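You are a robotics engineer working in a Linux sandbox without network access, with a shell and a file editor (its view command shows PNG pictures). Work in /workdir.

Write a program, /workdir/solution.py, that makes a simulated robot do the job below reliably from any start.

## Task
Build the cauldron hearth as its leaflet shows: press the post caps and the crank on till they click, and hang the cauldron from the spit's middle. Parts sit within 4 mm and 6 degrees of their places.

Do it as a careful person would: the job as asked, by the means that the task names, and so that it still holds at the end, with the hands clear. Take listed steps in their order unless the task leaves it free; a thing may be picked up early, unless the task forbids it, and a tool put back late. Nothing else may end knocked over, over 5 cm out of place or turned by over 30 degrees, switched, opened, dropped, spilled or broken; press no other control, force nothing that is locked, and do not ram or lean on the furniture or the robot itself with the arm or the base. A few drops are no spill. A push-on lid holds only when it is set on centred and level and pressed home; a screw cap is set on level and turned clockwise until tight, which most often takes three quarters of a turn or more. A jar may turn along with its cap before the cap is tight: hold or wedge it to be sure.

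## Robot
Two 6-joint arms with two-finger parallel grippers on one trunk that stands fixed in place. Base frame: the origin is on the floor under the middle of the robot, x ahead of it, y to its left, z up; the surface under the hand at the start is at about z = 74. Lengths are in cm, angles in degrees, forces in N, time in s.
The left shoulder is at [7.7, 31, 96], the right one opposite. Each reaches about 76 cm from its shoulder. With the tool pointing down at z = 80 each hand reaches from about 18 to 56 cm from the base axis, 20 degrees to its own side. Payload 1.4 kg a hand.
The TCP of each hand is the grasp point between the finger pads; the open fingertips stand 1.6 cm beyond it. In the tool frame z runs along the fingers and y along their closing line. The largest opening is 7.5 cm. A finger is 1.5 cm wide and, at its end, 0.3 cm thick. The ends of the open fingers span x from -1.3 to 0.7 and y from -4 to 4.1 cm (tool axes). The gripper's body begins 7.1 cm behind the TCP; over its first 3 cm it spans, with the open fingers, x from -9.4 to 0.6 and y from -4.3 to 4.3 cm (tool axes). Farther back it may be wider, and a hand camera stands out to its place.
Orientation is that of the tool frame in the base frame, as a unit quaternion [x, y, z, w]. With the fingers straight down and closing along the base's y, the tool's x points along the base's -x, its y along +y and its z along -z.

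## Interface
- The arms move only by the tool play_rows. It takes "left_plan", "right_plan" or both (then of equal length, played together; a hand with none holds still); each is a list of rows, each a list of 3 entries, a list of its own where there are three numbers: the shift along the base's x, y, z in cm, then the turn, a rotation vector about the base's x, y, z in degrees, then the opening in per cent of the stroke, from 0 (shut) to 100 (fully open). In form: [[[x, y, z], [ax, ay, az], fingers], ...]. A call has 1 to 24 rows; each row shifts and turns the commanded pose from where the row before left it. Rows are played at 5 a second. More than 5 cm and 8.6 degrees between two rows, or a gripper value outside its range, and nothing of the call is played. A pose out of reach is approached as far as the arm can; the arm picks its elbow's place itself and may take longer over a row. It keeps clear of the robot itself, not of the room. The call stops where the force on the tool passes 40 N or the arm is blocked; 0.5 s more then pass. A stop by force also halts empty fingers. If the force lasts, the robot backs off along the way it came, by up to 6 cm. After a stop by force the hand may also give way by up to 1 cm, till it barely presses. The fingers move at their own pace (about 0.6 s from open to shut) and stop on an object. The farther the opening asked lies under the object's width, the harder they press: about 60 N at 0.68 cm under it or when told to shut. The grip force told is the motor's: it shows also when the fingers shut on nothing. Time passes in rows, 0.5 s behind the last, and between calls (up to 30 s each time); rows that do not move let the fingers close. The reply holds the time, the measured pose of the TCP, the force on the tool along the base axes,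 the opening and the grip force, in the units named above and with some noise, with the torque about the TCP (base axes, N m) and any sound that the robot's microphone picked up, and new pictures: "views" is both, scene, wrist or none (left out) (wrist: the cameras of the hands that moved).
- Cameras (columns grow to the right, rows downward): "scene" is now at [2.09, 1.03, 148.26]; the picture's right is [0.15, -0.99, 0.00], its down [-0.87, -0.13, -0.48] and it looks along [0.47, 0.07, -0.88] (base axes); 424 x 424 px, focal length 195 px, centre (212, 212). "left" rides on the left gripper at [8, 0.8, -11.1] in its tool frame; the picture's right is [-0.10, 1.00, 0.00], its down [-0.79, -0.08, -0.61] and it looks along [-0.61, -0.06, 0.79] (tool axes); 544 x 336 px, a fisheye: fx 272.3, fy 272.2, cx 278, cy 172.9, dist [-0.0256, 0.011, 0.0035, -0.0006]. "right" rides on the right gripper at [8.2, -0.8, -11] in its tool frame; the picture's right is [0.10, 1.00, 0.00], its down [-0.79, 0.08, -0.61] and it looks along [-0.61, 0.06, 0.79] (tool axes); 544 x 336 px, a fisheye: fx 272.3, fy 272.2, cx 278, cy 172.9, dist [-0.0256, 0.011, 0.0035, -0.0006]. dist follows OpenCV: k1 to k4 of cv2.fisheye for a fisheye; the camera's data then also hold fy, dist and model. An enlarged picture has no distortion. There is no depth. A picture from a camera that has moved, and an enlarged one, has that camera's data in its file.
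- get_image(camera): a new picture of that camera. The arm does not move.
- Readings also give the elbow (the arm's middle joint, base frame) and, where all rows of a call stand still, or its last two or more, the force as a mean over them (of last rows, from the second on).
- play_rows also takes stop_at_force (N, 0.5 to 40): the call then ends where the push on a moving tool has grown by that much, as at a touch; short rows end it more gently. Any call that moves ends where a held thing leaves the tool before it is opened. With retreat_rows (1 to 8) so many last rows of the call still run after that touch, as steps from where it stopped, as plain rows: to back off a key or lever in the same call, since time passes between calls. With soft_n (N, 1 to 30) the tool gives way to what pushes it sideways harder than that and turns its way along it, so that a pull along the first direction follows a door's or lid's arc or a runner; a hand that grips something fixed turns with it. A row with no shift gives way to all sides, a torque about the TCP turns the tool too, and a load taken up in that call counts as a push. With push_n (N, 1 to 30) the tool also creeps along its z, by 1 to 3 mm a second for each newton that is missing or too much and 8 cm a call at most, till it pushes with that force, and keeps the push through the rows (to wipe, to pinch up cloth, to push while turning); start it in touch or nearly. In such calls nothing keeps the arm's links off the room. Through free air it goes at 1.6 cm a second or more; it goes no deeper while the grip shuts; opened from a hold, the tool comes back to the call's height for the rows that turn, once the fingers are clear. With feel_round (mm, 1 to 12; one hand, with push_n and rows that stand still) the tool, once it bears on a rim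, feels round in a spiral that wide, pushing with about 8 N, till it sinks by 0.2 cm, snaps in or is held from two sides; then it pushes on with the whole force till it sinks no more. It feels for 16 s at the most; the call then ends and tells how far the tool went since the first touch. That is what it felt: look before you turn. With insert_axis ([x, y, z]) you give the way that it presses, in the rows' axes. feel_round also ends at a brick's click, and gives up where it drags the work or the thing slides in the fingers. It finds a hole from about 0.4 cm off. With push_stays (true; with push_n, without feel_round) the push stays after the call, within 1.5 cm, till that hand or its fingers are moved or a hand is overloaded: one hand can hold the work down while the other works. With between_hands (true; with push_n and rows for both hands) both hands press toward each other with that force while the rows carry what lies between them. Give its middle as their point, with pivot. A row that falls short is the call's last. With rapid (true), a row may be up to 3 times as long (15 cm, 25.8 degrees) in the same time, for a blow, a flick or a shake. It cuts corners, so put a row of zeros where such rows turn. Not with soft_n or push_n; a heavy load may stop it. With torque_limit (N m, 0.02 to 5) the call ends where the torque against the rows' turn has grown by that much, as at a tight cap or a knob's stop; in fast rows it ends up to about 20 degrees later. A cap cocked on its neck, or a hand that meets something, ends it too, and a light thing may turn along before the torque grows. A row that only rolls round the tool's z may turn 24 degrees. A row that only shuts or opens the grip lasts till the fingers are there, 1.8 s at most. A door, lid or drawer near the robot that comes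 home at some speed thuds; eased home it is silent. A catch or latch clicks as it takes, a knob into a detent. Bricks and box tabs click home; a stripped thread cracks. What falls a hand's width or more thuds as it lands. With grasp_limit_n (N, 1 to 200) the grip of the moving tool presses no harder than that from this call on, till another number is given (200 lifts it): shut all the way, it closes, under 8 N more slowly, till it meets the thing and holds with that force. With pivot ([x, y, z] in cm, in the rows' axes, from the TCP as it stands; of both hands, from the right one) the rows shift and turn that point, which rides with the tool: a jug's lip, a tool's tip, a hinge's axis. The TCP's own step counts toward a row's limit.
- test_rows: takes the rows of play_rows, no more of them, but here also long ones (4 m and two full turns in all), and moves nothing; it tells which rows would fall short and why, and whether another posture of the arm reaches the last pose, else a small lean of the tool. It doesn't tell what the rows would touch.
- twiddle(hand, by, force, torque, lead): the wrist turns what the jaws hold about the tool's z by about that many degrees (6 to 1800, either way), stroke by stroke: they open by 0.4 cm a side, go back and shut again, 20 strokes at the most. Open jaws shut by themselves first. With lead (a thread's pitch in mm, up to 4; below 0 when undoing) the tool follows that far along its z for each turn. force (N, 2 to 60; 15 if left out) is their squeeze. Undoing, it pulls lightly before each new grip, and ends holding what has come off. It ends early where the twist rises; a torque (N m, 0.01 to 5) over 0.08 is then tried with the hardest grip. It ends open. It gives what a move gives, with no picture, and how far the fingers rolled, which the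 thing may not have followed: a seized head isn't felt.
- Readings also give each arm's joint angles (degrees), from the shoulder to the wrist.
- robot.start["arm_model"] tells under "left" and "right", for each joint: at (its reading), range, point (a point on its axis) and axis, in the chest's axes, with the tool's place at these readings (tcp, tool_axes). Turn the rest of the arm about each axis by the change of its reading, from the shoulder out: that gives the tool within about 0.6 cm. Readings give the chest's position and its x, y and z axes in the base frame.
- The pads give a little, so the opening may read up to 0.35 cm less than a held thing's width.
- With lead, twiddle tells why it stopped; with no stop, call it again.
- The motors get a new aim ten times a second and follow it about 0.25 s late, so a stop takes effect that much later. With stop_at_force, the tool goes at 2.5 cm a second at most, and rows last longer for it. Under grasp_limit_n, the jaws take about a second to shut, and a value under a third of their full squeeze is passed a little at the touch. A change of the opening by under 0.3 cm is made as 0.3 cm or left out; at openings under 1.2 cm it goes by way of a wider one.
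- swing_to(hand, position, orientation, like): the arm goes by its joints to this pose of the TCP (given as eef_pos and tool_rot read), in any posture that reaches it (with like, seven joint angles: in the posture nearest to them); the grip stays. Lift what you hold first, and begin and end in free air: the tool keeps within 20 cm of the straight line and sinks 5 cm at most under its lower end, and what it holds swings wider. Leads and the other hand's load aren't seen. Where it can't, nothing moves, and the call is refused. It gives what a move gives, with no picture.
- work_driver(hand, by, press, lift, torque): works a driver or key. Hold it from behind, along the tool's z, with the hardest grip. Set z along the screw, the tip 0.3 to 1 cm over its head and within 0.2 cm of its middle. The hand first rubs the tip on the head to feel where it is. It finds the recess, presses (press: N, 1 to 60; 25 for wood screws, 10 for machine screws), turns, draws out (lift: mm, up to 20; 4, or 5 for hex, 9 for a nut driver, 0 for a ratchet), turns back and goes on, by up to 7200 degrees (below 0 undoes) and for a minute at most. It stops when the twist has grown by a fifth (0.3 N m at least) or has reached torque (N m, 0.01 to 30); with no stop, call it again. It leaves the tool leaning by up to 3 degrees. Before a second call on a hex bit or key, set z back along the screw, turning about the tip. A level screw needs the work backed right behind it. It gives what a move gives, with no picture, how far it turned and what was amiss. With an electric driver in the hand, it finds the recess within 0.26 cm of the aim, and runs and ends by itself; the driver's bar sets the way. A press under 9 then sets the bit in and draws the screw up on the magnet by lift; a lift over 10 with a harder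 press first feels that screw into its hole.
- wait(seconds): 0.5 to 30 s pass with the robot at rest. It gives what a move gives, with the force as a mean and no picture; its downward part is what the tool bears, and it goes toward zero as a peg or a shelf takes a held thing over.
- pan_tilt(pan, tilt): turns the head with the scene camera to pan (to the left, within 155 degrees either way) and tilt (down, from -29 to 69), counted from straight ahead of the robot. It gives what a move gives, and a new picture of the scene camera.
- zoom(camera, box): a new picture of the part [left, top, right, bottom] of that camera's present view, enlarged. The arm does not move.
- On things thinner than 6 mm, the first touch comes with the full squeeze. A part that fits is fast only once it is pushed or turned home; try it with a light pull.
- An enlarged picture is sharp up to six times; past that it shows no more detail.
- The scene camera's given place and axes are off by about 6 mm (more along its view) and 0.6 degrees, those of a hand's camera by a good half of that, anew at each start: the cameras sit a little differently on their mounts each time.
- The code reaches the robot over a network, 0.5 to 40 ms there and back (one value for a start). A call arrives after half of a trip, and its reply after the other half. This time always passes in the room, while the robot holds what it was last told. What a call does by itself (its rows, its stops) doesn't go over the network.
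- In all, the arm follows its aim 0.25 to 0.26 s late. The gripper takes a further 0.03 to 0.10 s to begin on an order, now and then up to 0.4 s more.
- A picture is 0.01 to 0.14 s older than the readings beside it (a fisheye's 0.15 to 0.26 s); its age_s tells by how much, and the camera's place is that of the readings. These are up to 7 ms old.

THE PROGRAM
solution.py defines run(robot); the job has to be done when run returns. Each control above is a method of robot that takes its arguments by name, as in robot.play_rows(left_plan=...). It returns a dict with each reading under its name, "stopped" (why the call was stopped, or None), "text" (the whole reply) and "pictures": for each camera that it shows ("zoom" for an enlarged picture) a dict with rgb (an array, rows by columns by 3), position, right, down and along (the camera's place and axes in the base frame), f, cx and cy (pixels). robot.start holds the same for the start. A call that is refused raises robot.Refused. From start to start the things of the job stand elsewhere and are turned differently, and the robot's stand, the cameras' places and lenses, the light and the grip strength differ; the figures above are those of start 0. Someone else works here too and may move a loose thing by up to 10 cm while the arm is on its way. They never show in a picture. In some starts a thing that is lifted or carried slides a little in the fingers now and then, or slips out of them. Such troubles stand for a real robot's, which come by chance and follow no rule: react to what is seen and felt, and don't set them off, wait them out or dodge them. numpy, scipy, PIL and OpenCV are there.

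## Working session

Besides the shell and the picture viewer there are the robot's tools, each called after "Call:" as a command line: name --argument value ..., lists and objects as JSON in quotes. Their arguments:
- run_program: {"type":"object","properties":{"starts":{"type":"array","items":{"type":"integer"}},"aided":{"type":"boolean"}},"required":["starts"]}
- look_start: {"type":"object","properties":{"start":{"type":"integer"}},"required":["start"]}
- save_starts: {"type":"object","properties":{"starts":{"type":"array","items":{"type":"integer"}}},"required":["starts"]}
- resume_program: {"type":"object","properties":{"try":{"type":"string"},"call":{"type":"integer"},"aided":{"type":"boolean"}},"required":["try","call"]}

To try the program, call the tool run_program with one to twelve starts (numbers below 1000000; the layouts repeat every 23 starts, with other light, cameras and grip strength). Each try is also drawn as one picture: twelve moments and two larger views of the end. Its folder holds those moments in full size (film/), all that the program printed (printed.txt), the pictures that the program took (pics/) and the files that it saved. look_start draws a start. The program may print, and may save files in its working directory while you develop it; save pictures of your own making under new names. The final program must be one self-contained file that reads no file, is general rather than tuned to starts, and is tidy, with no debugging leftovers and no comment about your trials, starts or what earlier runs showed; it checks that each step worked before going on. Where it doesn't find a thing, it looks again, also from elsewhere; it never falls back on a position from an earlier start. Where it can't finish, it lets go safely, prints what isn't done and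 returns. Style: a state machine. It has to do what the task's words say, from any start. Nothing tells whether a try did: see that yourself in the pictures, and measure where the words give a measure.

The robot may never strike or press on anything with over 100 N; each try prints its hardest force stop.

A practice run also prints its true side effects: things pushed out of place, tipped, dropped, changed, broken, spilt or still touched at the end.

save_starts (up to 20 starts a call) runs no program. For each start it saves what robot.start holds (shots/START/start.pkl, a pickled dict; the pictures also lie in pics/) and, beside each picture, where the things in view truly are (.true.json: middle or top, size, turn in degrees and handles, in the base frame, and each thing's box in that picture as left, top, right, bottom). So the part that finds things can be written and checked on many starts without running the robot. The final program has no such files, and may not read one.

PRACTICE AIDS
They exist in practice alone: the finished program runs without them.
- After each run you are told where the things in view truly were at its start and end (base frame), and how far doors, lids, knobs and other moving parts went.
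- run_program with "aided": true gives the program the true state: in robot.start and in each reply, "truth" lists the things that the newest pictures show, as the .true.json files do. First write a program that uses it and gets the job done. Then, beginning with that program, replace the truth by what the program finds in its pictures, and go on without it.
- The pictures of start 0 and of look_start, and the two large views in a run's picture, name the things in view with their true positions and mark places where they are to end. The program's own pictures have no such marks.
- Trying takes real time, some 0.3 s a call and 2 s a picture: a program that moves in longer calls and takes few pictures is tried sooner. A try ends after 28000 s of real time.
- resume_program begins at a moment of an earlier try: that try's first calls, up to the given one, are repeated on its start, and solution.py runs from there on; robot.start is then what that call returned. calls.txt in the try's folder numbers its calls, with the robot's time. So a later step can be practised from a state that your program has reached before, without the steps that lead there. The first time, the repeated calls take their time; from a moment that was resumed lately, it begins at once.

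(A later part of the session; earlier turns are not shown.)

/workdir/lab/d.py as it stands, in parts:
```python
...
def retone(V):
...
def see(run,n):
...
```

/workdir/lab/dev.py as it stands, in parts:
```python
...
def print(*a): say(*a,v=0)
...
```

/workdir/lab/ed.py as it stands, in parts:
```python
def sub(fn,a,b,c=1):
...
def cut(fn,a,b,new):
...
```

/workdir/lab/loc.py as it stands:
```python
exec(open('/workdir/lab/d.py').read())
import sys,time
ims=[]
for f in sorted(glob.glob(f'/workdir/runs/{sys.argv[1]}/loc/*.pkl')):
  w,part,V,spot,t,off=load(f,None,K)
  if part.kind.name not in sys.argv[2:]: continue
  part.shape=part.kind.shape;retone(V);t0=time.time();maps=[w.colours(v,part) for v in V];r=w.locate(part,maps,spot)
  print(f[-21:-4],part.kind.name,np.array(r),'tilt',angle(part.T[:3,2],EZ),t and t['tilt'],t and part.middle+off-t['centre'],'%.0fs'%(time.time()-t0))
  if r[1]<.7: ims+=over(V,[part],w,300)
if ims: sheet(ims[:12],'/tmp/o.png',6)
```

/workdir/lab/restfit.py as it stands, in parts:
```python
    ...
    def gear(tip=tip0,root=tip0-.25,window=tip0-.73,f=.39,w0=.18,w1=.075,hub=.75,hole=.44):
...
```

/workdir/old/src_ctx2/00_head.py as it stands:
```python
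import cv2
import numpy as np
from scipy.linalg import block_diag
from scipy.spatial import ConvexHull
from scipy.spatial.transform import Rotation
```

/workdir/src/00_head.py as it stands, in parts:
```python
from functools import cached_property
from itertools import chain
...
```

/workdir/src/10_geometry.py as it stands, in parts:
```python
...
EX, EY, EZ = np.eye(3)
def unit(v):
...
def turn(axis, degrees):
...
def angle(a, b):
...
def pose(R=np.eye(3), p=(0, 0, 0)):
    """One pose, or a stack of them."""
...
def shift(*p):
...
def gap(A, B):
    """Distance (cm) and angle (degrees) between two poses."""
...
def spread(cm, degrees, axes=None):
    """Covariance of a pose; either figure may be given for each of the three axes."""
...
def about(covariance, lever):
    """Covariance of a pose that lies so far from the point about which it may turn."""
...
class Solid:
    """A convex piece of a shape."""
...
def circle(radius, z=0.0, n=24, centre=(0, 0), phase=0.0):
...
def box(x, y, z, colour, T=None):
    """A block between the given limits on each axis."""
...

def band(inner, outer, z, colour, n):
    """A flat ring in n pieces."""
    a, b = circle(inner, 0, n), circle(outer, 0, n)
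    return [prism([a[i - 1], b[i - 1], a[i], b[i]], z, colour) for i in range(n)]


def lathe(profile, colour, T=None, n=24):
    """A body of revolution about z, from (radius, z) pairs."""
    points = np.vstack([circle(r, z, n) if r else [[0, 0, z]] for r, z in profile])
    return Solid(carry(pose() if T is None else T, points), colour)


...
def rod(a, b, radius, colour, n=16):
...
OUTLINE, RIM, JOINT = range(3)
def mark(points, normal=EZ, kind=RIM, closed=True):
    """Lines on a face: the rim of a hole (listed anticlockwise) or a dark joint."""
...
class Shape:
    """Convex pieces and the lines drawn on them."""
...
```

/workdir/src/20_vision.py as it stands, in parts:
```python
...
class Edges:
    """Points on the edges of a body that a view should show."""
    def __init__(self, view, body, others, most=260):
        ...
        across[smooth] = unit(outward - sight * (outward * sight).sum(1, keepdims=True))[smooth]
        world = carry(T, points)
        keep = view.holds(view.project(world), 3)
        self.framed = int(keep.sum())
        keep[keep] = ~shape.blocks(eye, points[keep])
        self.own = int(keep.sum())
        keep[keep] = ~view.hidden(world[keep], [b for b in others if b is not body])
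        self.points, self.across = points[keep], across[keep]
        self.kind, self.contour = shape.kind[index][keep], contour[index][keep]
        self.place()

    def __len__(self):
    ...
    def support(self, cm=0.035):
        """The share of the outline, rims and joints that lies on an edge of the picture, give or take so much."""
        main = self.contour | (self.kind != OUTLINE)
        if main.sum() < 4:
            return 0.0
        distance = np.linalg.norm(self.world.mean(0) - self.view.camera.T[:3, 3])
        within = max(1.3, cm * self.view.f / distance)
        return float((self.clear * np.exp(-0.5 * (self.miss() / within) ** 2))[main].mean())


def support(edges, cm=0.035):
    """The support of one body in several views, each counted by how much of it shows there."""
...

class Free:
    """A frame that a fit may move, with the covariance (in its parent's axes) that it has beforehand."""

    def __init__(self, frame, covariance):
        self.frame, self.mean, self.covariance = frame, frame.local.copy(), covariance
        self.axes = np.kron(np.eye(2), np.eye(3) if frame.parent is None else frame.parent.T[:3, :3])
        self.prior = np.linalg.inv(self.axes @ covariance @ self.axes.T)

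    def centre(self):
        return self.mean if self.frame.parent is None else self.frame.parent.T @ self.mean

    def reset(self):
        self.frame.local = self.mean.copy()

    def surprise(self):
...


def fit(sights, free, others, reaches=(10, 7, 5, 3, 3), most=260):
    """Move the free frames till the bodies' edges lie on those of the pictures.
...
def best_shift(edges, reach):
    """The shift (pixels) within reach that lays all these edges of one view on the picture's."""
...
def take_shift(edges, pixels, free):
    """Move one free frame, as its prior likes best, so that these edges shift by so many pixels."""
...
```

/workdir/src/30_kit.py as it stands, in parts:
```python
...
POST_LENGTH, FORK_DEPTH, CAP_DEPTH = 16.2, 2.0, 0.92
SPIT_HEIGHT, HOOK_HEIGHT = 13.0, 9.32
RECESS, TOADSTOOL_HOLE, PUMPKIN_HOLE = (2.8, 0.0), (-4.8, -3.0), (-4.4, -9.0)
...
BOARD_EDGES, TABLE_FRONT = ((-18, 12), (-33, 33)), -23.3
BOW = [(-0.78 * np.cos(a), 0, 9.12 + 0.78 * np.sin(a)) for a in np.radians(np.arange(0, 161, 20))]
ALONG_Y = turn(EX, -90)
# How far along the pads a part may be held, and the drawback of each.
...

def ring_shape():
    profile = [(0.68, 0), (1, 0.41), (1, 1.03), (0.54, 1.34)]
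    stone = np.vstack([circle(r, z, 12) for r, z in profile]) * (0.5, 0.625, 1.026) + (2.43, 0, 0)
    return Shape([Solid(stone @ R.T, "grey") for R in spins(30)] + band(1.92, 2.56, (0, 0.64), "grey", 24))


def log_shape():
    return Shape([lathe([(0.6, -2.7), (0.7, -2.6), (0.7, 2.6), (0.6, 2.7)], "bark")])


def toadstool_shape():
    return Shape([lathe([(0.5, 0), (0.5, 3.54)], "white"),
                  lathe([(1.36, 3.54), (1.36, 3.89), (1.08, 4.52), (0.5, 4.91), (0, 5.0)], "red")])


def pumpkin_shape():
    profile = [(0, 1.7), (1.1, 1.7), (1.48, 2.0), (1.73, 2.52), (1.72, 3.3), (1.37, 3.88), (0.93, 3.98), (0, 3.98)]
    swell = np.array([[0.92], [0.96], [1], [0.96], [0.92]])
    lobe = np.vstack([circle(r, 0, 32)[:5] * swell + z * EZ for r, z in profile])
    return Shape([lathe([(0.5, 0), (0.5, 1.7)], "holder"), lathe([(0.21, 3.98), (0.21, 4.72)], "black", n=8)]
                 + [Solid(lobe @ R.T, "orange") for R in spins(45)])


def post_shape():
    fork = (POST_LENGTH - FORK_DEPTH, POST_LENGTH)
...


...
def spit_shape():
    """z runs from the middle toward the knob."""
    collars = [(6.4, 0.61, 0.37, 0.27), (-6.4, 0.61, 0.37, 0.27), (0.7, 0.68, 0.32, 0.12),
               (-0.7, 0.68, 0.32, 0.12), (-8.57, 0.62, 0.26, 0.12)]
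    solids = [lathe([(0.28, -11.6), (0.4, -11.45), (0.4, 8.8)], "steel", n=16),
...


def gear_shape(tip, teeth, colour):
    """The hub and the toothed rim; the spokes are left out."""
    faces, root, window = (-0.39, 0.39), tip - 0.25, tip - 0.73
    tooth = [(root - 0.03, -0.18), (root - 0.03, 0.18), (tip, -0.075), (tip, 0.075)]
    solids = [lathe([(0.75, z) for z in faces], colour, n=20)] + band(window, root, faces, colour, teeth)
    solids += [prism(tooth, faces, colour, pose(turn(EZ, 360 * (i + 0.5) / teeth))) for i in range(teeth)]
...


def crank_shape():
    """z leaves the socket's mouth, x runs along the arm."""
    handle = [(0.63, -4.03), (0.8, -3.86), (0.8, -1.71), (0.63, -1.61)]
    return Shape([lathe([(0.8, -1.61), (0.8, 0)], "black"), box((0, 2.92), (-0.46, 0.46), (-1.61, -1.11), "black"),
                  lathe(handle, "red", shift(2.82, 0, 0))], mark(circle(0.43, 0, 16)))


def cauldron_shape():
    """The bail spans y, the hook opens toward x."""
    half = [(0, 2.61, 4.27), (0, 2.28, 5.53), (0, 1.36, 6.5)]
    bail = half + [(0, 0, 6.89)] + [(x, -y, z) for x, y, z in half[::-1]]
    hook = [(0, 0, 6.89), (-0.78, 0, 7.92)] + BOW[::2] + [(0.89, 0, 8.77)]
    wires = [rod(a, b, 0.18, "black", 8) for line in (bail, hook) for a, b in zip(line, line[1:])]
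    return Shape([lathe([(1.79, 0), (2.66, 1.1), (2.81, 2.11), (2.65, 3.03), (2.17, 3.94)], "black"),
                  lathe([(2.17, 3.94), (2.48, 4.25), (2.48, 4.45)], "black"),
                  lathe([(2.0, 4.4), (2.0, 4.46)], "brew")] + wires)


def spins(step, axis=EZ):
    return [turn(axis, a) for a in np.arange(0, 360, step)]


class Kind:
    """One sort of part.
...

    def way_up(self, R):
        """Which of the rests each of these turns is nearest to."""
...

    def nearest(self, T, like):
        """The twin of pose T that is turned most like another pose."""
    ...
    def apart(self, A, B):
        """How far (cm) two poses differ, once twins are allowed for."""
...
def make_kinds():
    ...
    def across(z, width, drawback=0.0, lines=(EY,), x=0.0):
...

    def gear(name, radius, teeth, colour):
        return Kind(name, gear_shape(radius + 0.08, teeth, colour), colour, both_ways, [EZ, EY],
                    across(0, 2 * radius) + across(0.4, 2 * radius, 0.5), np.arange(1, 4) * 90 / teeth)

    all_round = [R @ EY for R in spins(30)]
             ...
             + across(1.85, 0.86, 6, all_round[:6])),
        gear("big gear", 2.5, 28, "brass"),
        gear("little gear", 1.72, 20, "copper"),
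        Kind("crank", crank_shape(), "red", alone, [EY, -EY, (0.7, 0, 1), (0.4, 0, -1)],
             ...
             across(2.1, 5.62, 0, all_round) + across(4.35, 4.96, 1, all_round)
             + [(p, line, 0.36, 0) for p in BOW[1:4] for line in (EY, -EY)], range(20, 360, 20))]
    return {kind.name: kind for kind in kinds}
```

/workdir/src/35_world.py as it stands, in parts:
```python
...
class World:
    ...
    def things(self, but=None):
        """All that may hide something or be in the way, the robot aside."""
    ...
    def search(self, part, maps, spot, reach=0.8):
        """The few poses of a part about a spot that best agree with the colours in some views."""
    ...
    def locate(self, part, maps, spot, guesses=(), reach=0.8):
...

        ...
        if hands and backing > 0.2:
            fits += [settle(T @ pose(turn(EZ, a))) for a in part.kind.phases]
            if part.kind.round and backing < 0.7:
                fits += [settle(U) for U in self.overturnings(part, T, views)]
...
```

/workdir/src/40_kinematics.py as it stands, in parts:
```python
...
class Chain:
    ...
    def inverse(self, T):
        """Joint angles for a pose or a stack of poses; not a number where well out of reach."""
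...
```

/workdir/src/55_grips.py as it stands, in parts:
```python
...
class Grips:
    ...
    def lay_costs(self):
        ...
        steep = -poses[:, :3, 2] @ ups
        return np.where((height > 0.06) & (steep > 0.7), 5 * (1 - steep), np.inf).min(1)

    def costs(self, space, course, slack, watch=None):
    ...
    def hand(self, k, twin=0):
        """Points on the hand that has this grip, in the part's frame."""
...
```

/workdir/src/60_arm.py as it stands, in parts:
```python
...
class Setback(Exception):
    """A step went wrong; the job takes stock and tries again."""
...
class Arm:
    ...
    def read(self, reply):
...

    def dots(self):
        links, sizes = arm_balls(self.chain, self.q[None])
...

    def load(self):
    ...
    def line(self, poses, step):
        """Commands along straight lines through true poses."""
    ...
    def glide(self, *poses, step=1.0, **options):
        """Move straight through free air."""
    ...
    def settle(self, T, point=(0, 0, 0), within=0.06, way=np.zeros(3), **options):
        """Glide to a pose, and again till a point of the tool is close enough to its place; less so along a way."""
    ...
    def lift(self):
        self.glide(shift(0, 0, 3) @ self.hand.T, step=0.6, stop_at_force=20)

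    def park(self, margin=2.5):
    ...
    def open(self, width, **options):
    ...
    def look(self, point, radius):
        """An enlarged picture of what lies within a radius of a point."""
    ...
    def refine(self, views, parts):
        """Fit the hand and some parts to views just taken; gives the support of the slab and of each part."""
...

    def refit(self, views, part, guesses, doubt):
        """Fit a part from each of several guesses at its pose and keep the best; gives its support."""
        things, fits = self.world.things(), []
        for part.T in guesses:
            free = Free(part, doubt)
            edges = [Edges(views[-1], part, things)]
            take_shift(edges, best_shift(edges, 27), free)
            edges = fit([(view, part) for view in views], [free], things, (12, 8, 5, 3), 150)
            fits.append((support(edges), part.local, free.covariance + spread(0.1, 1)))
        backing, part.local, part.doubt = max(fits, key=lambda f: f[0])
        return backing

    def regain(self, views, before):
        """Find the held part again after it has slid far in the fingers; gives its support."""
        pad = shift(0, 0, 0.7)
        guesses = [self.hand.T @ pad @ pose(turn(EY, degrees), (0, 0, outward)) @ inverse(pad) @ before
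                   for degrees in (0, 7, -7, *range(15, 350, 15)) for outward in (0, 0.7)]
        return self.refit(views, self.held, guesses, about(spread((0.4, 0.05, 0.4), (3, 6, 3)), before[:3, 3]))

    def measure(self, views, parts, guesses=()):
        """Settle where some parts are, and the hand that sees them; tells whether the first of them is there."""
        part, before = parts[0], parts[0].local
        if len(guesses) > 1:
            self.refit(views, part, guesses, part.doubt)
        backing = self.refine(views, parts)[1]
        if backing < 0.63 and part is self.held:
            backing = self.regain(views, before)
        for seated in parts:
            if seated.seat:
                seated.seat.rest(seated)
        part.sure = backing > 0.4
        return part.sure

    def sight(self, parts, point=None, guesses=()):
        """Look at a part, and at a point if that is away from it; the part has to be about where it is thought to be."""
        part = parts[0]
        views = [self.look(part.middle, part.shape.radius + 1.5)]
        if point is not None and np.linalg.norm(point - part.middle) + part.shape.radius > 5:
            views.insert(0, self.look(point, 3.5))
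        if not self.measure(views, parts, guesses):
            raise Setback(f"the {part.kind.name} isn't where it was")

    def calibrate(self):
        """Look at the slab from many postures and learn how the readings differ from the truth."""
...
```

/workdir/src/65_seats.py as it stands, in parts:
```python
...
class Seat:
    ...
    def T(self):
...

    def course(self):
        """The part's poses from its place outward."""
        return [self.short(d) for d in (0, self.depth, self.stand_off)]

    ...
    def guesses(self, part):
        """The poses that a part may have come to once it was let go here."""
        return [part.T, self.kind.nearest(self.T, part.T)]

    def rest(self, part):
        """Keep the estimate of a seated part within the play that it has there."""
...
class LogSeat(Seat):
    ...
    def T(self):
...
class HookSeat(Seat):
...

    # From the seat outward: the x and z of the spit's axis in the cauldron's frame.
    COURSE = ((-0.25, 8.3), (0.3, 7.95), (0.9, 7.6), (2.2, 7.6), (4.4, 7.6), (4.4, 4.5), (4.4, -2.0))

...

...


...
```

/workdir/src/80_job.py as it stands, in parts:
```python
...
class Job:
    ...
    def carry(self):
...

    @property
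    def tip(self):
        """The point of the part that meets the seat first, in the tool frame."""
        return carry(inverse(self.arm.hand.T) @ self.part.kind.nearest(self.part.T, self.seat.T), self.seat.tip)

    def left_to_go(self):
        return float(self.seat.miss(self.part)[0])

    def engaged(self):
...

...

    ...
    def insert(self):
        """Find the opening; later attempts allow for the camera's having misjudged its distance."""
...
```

```bash
cd /workdir; cat lab/ed.py; cat > /tmp/e.py <<'E'
exec(open('/workdir/lab/ed.py').read())
cut('10_','def band(','def lathe(','''def band(profile, colour, n=24):
    """A ring about z in n pieces, from the (radius, z) pairs of its section."""
    circles = np.array([circle(r, z, n) for r, z in profile])
    return [Solid(circles[:, [i - 1, i]].reshape(-1, 3), colour) for i in range(n)]


''')
sub('30_','SPIT_HEIGHT, HOOK_HEIGHT = 13.0, 9.32','SPIT_HEIGHT, HOOK_HEIGHT = 13.0, 9.2')
sub('30_','BOW = [(-0.78 * np.cos(a), 0, 9.12 + 0.78 * np.sin(a)) for a in np.radians(np.arange(0, 161, 20))]\n','')
cut('30_','def ring_shape','def log_shape','''def ring_shape():
    profile = [(0.63, 0), (1, 0.44), (1, 1.08), (0.6, 1.36)]
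    stone = np.vstack([circle(r, z, 12) for r, z in profile]) * (0.5, 0.62, 1) + (2.42, 0, 0)
    base = band([(r, z) for r in (1.92, 2.58) for z in (0, 0.67)], "grey")
    return Shape([Solid(stone @ R.T, "grey") for R in spins(30)] + base)


''')
sub('30_','''[(0.5, 0), (0.5, 3.54)], "white"),
                  lathe([(1.36, 3.54), (1.36, 3.89), (1.08, 4.52), (0.5, 4.91), (0, 5.0)], "red")''','''[(0.5, 0), (0.5, 3.55)], "white"),
                  lathe([(1.36, 3.55), (1.36, 3.94), (1.07, 4.55), (0.51, 4.91), (0, 4.96)], "red")''')
cut('30_','def pumpkin_shape','def post_shape','''def pumpkin_shape():
    profile = [(0, 1.75), (1.23, 1.75), (1.41, 1.93), (1.695, 2.43), (1.685, 3.28), (1.335, 3.86), (0.92, 3.95), (0, 3.95)]
    swell = np.array([[0.9], [0.97], [1], [0.97], [0.9]])
    lobe = np.vstack([circle(r, 0, 32)[:5] * swell + z * EZ for r, z in profile])
    return Shape([lathe([(0.5, 0), (0.5, 1.75)], "holder"), lathe([(0.21, 3.95), (0.21, 4.69)], "black", n=8)]
                 + [Solid(lobe @ R.T, "orange") for R in spins(45)])


''')
sub('30_','''    collars = [(6.4, 0.61, 0.37, 0.27), (-6.4, 0.61, 0.37, 0.27), (0.7, 0.68, 0.32, 0.12),
               (-0.7, 0.68, 0.32, 0.12), (-8.57, 0.62, 0.26, 0.12)]''','''    collars = [(6.42, 0.62, 0.36, 0.25), (-6.42, 0.62, 0.36, 0.25), (0.7, 0.68, 0.31, 0.11),
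               (-0.7, 0.68, 0.31, 0.11), (-8.55, 0.62, 0.27, 0.13)]''')
sub('30_','faces, root, window = (-0.39, 0.39), tip - 0.25, tip - 0.73','faces, root, window = (-0.395, 0.395), tip - 0.25, tip - 0.74')
sub('30_','''[lathe([(0.75, z) for z in faces], colour, n=20)] + band(window, root, faces, colour, teeth)''','''band([(r, z) for r in (window, root) for z in faces], colour, teeth)
    solids += [lathe([(0.75, z) for z in faces], colour, n=20)]''')
sub('30_','''[(0.63, -4.03), (0.8, -3.86), (0.8, -1.71), (0.63, -1.61)]
    return Shape([lathe([(0.8, -1.61), (0.8, 0)], "black"), box((0, 2.92), (-0.46, 0.46), (-1.61, -1.11), "black"),''','''[(0.58, -4.0), (0.79, -3.8), (0.79, -1.73), (0.62, -1.58)]
    return Shape([lathe([(0.8, -1.58), (0.8, 0)], "black"), box((0, 2.92), (-0.47, 0.47), (-1.58, -1.1), "black"),''')
sub('30_','mark(circle(0.43, 0, 16))','mark(circle(0.42, 0, 16))')
cut('30_','def cauldron_shape','def spins','''def cauldron_shape():
    """The bail spans y, the hook opens toward x."""
    belly = [(1.77, 0), (2.3, 0.5), (2.73, 1.27), (2.82, 2.1), (2.65, 3.01), (2.19, 3.93)]
    rim = [(2.05, 3.93), (2.19, 3.93), (2.49, 4.26), (2.49, 4.49), (2.05, 4.49)]
    half = [(2.6, 4.19), (2.26, 5.49), (1.31, 6.45), (0, 6.8)]
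    hook = [(0, 6.8), (-0.71, 7.88), (-0.73, 9.06), (-0.55, 9.57), (-0.11, 9.82), (0.38, 9.72), (0.65, 9.35), (0.88, 8.71)]
    lines = [[(0, side * y, z) for y, z in half] for side in (1, -1)] + [[(x, 0, z) for x, z in hook]]
    wires = [rod(a, b, 0.2, "black", 8) for line in lines for a, b in zip(line, line[1:])]
    return Shape([lathe(belly, "black"), lathe([(2.05, 3.93), (2.05, 4.16)], "brew")] + band(rim, "black") + wires,
                 mark(circle(2.02, 4.17)))


''')
sub('30_','''    def gear(name, radius, teeth, colour):
        return Kind(name, gear_shape(radius + 0.08, teeth, colour), colour, both_ways, [EZ, EY],
                    across(0, 2 * radius) + across(0.4, 2 * radius, 0.5), np.arange(1, 4) * 90 / teeth)
''','''    def gear(name, tip, teeth, colour):
        width = 2 * tip - 0.16
        return Kind(name, gear_shape(tip, teeth, colour), colour, both_ways, [EZ, EY],
                    across(0, width) + across(0.4, width, 0.5), np.arange(1, 4) * 90 / teeth)
''')
sub('30_','gear("big gear", 2.5, 28','gear("big gear", 2.595, 28');sub('30_','gear("little gear", 1.72, 20','gear("little gear", 1.795, 20')
sub('30_','''+ [(p, line, 0.36, 0) for p in BOW[1:4] for line in (EY, -EY)], range(20, 360, 20))]''','''+ [p for x, z in ((-0.66, 9.32), (-0.55, 9.57), (-0.33, 9.7)) for p in across(z, 0.38, 0, (EY, -EY), x)],
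             range(20, 360, 20))]''')
sub('65_','COURSE = ((-0.25, 8.3)','COURSE = ((-0.2, 8.25)')
E
python3 /tmp/e.py; grep -n "BOW\|band(" src/*.py lab/*.py | cut -c1-120
```

```text
def sub(fn,a,b,c=1):
    fn=[f for f in __import__('glob').glob('/workdir/src/*.py') if fn in f][0] if '/' not in fn else fn
    s=open(fn).read();assert a in s,(fn,a);open(fn,'w').write(s.replace(a,b,c))
def cut(fn,a,b,new):
    fn=[f for f in __import__('glob').glob('/workdir/src/*.py') if fn in f][0] if '/' not in fn else fn
    s=open(fn).read();i=s.index(a);j=s.index(b,i) if b else len(s);open(fn,'w').write(s[:i]+new+s[j:])
src/10_geometry.py:140:def band(profile, colour, n=24):
src/30_kit.py:56:    base = band([(r, z) for r in (1.92, 2.58) for z in (0, 0.67)], "grey")
src/30_kit.py:101:    solids = band([(r, z) for r in (window, root) for z in faces], colour, teeth)
src/30_kit.py:122:    return Shape([lathe(belly, "black"), lathe([(2.05, 3.93), (2.05, 4.16)], "brew")] + band(rim, "bla
lab/restfit.py:5:        solids=[lathe([(hub,z) for z in faces],colour,n=20)]+band(window,root,faces,colour,teeth)+[pris
lab/restfit.py:14:    return Shape([Solid(stone@Q.T,'grey') for Q in spins(30)]+band(ri,ro,(0,zb),'grey',24))
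```

```bash
cd /workdir; cat > /tmp/e.py <<'E'
exec(open('/workdir/lab/ed.py').read())
sub('20_','''        self.kind, self.contour = shape.kind[index][keep], contour[index][keep]
''','''        self.kind, self.contour = shape.kind[index][keep], contour[index][keep]
        self.main = self.contour | (self.kind != OUTLINE)
''')
sub('20_','''np.where(
            self.contour | (self.kind != OUTLINE), 1.0, 0.4)''','''np.where(self.main, 1.0, 0.4)''')
sub('20_','''        main = self.contour | (self.kind != OUTLINE)
        if main.sum() < 4:''','''        if self.main.sum() < 4:''')
sub('20_','** 2))[main].mean())','** 2))[self.main].mean())')
sub('20_','''class Free:''','''def evidence(edges):
    """How many pixels' length of a body's edges lie on those of the pictures, beyond what would by chance."""
    return sum((e.support() - 0.4) * e.main.sum() * e.step for e in edges)


class Free:''')
E
python3 /tmp/e.py; cat > /tmp/a.py <<'E'
exec(open('/workdir/lab/d.py').read())
import re
FL=shift(0,0,16.2)@pose(turn(EX,180))
def both(V,part,things,doubt):
    out=[];T=part.T
    for U in (T,T@FL):
        part.T=U;f=Free(part,doubt);e=[Edges(V[-1],part,things)];take_shift(e,best_shift(e,27),f)
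        e=fit([(v,part) for v in V],[f],things,(12,8,5,3),150);out+=[support(e),evidence(e)]
    return '%.2f %5d | %.2f %5d  ratio %.2f'%(*out,out[3]/out[1])
w,part,V,spot,t,off=load('/workdir/runs/032_start70/loc/0615.pkl',None,K);retone(V);print('loc',both(V,part,w.things(part),spread(.3,2)))
for r in ('032_start70','032_start49','032_start51','032_start56'):
    for f in sorted(glob.glob(f'/workdir/runs/{r}/see/*.pkl')):
        n=int(f[-8:-4])
        if not re.search(r'^%d see post'%n,open(f'/workdir/runs/{r}/full.txt').read(),re.M): continue
        arm,V,parts,t,off,st=load(f,None,K);retone(V)
        if st in('carry','check','set_down') or st=='insert' and last!='insert': print(r[-2:],n,st,t and t['tilt'],both(V,parts[0],arm.world.things(),parts[0].doubt))
        last=st
E
python3 /tmp/a.py
```

```text
0 loc 0.87 839 | 0.92 948 ratio 1.13
0 70 125 set_down 0 0.94 357 | 0.93 374 ratio 1.05
0 70 128 set_down 90 0.86 305 | 0.85 322 ratio 1.05
0 70 628 carry 90 0.77 81 | 0.91 146 ratio 1.81
0 70 645 carry 114 0.82 193 | 0.85 260 ratio 1.35
0 70 648 insert 180 0.86 512 | 0.88 787 ratio 1.54
0 70 666 check 180 0.86 372 | 0.95 417 ratio 1.12
0 70 682 carry 0 0.93 201 | 0.92 258 ratio 1.28
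0 70 686 insert 2 0.92 500 | 0.93 592 ratio 1.18
0 70 705 check 0 0.97 401 | 0.98 410 ratio 1.02
0 49 316 carry 0 0.90 233 | 0.75 190 ratio 0.82
0 49 320 insert 1 0.94 607 | 0.66 405 ratio 0.67
0 49 339 check 0 0.97 453 | 0.94 404 ratio 0.89
0 49 350 carry 1 0.98 184 | 0.98 185 ratio 1.00
0 49 353 insert 0 0.92 491 | 0.97 503 ratio 1.03
0 49 389 check 0 0.94 383 | 0.94 385 ratio 1.01
0 51 330 carry 0 0.97 281 | 0.79 192 ratio 0.68
0 51 333 insert 0 0.98 749 | 0.72 478 ratio 0.64
0 51 353 check 0 0.96 440 | 0.90 379 ratio 0.86
0 51 365 carry 1 0.86 233 | 0.86 259 ratio 1.11
0 51 368 insert 0 0.92 635 | 0.91 742 ratio 1.17
0 51 386 check 0 0.94 419 | 0.93 390 ratio 0.93
0 56 382 carry 0 0.97 201 | 0.67 129 ratio 0.64
0 56 385 insert 1 0.95 594 | 0.59 301 ratio 0.51
0 56 410 check 0 0.96 421 | 0.92 378 ratio 0.90
0 56 425 carry 0 0.95 223 | 0.97 206 ratio 0.92
0 56 428 insert 1 0.98 576 | 0.98 676 ratio 1.17
0 56 447 check 0 0.97 397 | 0.97 398 ratio 1.00
```

```bash
cd /workdir; cat > /tmp/e.py <<'E'
exec(open('/workdir/lab/ed.py').read())
cut('20_','def evidence','class Free:','')
sub('00_','from functools','from contextlib import suppress\nfrom functools')
sub('30_','''    def way_up(''','''    def reversed(self, T):
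        """For a long part, pose T turned end for end, which only its ends tell apart."""
        return [T @ pose(turn(EX, 180), 2 * self.shape.centre)] if self.shape.radius > 7 else []

    def way_up(''')
sub('35_','''            fits += [settle(T @ pose(turn(EZ, a))) for a in part.kind.phases]
''','''            fits += [settle(U) for U in [T @ pose(turn(EZ, a)) for a in part.kind.phases] + part.kind.reversed(T)]
''')
cut('60_','    def refit(','    def calibrate(','''    def refit(self, views, part, guesses, doubt):
        """Fit a part from each of several guesses at its pose and keep the best; gives its support.

        A pose counts less if little of the part would show in it, or if it is turned far from the first guess."""
        things, fits = self.world.things(), []
        for part.T in guesses:
            free = Free(part, doubt)
            edges = [Edges(views[-1], part, things)]
            take_shift(edges, best_shift(edges, 27), free)
            edges = fit([(view, part) for view in views], [free], things, (12, 8, 5, 3), 150)
            fits.append((support(edges), sum(len(e) * e.step for e in edges), gap(part.T, guesses[0])[1],
                         part.local, free.covariance + spread(0.1, 1)))
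        enough = max(f[1] for f in fits) / 2 + 1
        backing, _, _, part.local, part.doubt = max(fits, key=lambda f: f[0] * min(f[1] / enough, 1) - f[2] / 2500)
        return backing

    def regain(self, views, before):
        """Find the held part again after it has slid or swung far in the fingers; gives its support."""
        pad, down = shift(0, 0, 0.7), unit(-self.hand.T[2, :3] * (1, 0, 1))
        moves = [(degrees, outward * EZ) for degrees in (0, 7, -7, *range(15, 350, 15)) for outward in (0, 0.7)]
        moves += [(degrees, drop * down) for degrees in (0, 10, -10) for drop in (0.6, 1.2, 1.8, 2.4)]
        guesses = [self.hand.T @ pad @ pose(turn(EY, degrees), move) @ inverse(pad) @ before for degrees, move in moves]
        return self.refit(views, self.held, guesses, about(spread((0.4, 0.05, 0.4), (3, 6, 3)), before[:3, 3]))

    def measure(self, views, parts, guesses=()):
        """Settle where some parts are, and the hand that sees them; tells whether the first of them is there."""
        part, before = parts[0], parts[0].local
        if len(guesses) > 1:
            self.refit(views, part, guesses, part.doubt)
        backing = self.refine(views, parts)[1]
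        if backing < 0.63 and part is self.held:
            backing = self.regain(views, before)
        for seated in parts:
            if seated.seat:
                seated.seat.rest(seated)
        part.sure = backing > 0.45
        return part.sure

    def sees(self, parts, point=None, guesses=()):
        """Look at a part, and at a point if that is away from it; tells whether it is about where it is thought to be."""
        part = parts[0]
        views = [self.look(part.middle, part.shape.radius + 1.5)]
        if point is not None and np.linalg.norm(point - part.middle) + part.shape.radius > 5:
            views.insert(0, self.look(point, 3.5))
        return self.measure(views, parts, guesses)

    def sight(self, parts, point=None, guesses=()):
        if not self.sees(parts, point, guesses):
            raise Setback(f"the {parts[0].kind.name} isn't where it was")

''')
sub('60_','''    def dots(self):''','''    def holds_well(self):
        """Whether the held part is as thick as the fingers stand open, some way in from the edges of their pads."""
        x, y, z = carry(self.held.local, self.held.shape.dots).T
        y = y[(z < 1.45) & (x < 0.55) & (x > z - 2)]
        return len(y) > 0 and np.ptp(y) > self.width - 0.25

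    def dots(self):''')
sub('60_','''        self.glide(shift(0, 0, 3) @ self.hand.T, step=0.6, stop_at_force=20)
''','''        """Raise the hand a little; tells whether what it holds has come free."""
        T = shift(0, 0, 3) @ self.hand.T
        self.glide(T, step=0.6, stop_at_force=20)
        return gap(T, self.hand.T)[0] < 2
''')
sub('65_','''        return [part.T, self.kind.nearest(self.T, part.T)]
''','''        return [part.T, self.kind.nearest(self.T, part.T), *self.kind.reversed(part.T)]
''')
sub('65_','''    def course(self):
        return [self.T @ shift(-x''','''    @property
    def T(self):
        """Halfway between the spit's middle and the hearth's, as the spit has play along its axis."""
        T = super().T
        return T @ shift(0, carry(inverse(T), self.base.T[:3, 3])[1] / 2, 0)

    def course(self):
        return [self.T @ shift(-x''')
E
python3 /tmp/e.py; cat src/00_head.py; cat > /tmp/a.py <<'E'
exec(open('/workdir/lab/d.py').read())
import time
for r,n in (('032_start75',807),('032_start51',715),('032_start51',824),('032_start55',729),('032_start55',723)):
    arm,V,parts,t,off=see(r,n);p=parts[0];t0=time.time();b=p.local.copy();ok=arm.measure(V,parts);E=[Edges(V[-1],p,arm.world.things())];E[0].measure(3)
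    print(r,n,ok,'%.2f'%support(E),p.middle+off-t['centre'],angle(p.T[:3,2],EZ),t['tilt'],arm.held and arm.holds_well(),'%.1fs'%(time.time()-t0))
    if arm.held: t0=time.time();s=arm.regain(V,b);print('   regain %.2f'%s,p.middle+off-t['centre'],angle(p.T[:3,2],EZ),'%.1fs'%(time.time()-t0))
E
python3 /tmp/a.py; python3 lab/loc.py 032_start55 cauldron;  python3 lab/loc.py 032_start70 post
```

```text
from contextlib import suppress
from functools import cached_property
from itertools import chain

import cv2
import numpy as np
from scipy.linalg import block_diag
from scipy.sparse.csgraph import dijkstra
from scipy.spatial import ConvexHull, cKDTree
from scipy.spatial.transform import Rotation

0 032_start75 807 True 0.86 [0.2 -0.17 -0.16] 1.94 2 True 0.2s
0 regain 0.91 [0.18 -0.18 -0.15] 2.14 3.0s
0 032_start51 715 True 0.90 [0.31 -0.12 0.04] 0.68 1 True 0.1s
0 regain 0.90 [0.32 -0.11 0.04] 0.61 2.1s
0 032_start51 824 True 0.85 [-0.21 -0.07 -0.12] 2.16 2 True 0.4s
0 regain 0.87 [-0.21 -0.07 -0.12] 2.28 3.0s
0 032_start55 729 True 0.79 [-0.04 0.09 -0.06] 0.98 1 True 2.3s
0 regain 0.80 [-0.04 0.09 -0.06] 0.98 2.0s
0 032_start55 723 True 0.76 [-0.14 0.06 0.01] 0.62 0 None 0.2s
0 _start55/loc/0070 cauldron [0.45 0.8] tilt 0.33 0 [-0.09 0.19 0. ] 1s
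0 _start55/loc/0747 cauldron [0.66 0.7] tilt 18.19 18 [-0. -0.01 0.03] 1s
0 _start55/loc/0751 cauldron [0. 0.] tilt 118.75 18 [-20.99 7.64 0.55] 0s
0 _start55/loc/0798 cauldron [0. 0.] tilt 109.00 18 [-15.43 -13.11 -0.78] 0s
0 _start55/loc/0817 cauldron [0. 0.] tilt 88.57 18 [-19.41 -10.58 0.29] 0s
0 _start55/loc/0821 cauldron [0. 0.] tilt 28.21 18 [-19.45 -11.8 2.13] 0s
0 _start55/loc/0828 cauldron [0.65 0.74] tilt 18.18 18 [0.05 0.1 0.04] 1s
0 _start55/loc/0835 cauldron [0.66 0.88] tilt 18.26 18 [-0.02 -0.08 0.04] 1s
0 _start55/loc/0844 cauldron [0.66 0.88] tilt 18.27 18 [-0.05 -0.08 0.01] 1s
0 _start55/loc/0854 cauldron [0.66 0.8] tilt 18.09 18 [0.02 -0.09 0.02] 1s
0 _start55/loc/0859 cauldron [0.49 0.51] tilt 16.72 18 [-0.1 0.13 -0.04] 5s
0 _start55/loc/0863 cauldron [0.72 0.61] tilt 18.17 18 [0.11 0.18 0.07] 6s
0 _start55/loc/0868 cauldron [0.7 0.9] tilt 18.21 18 [0.06 0.05 0.07] 2s
0 _start70/loc/0615 post [0.53 0.87] tilt 90.21 90 [-0.15 0.16 -0.1] 1s
```

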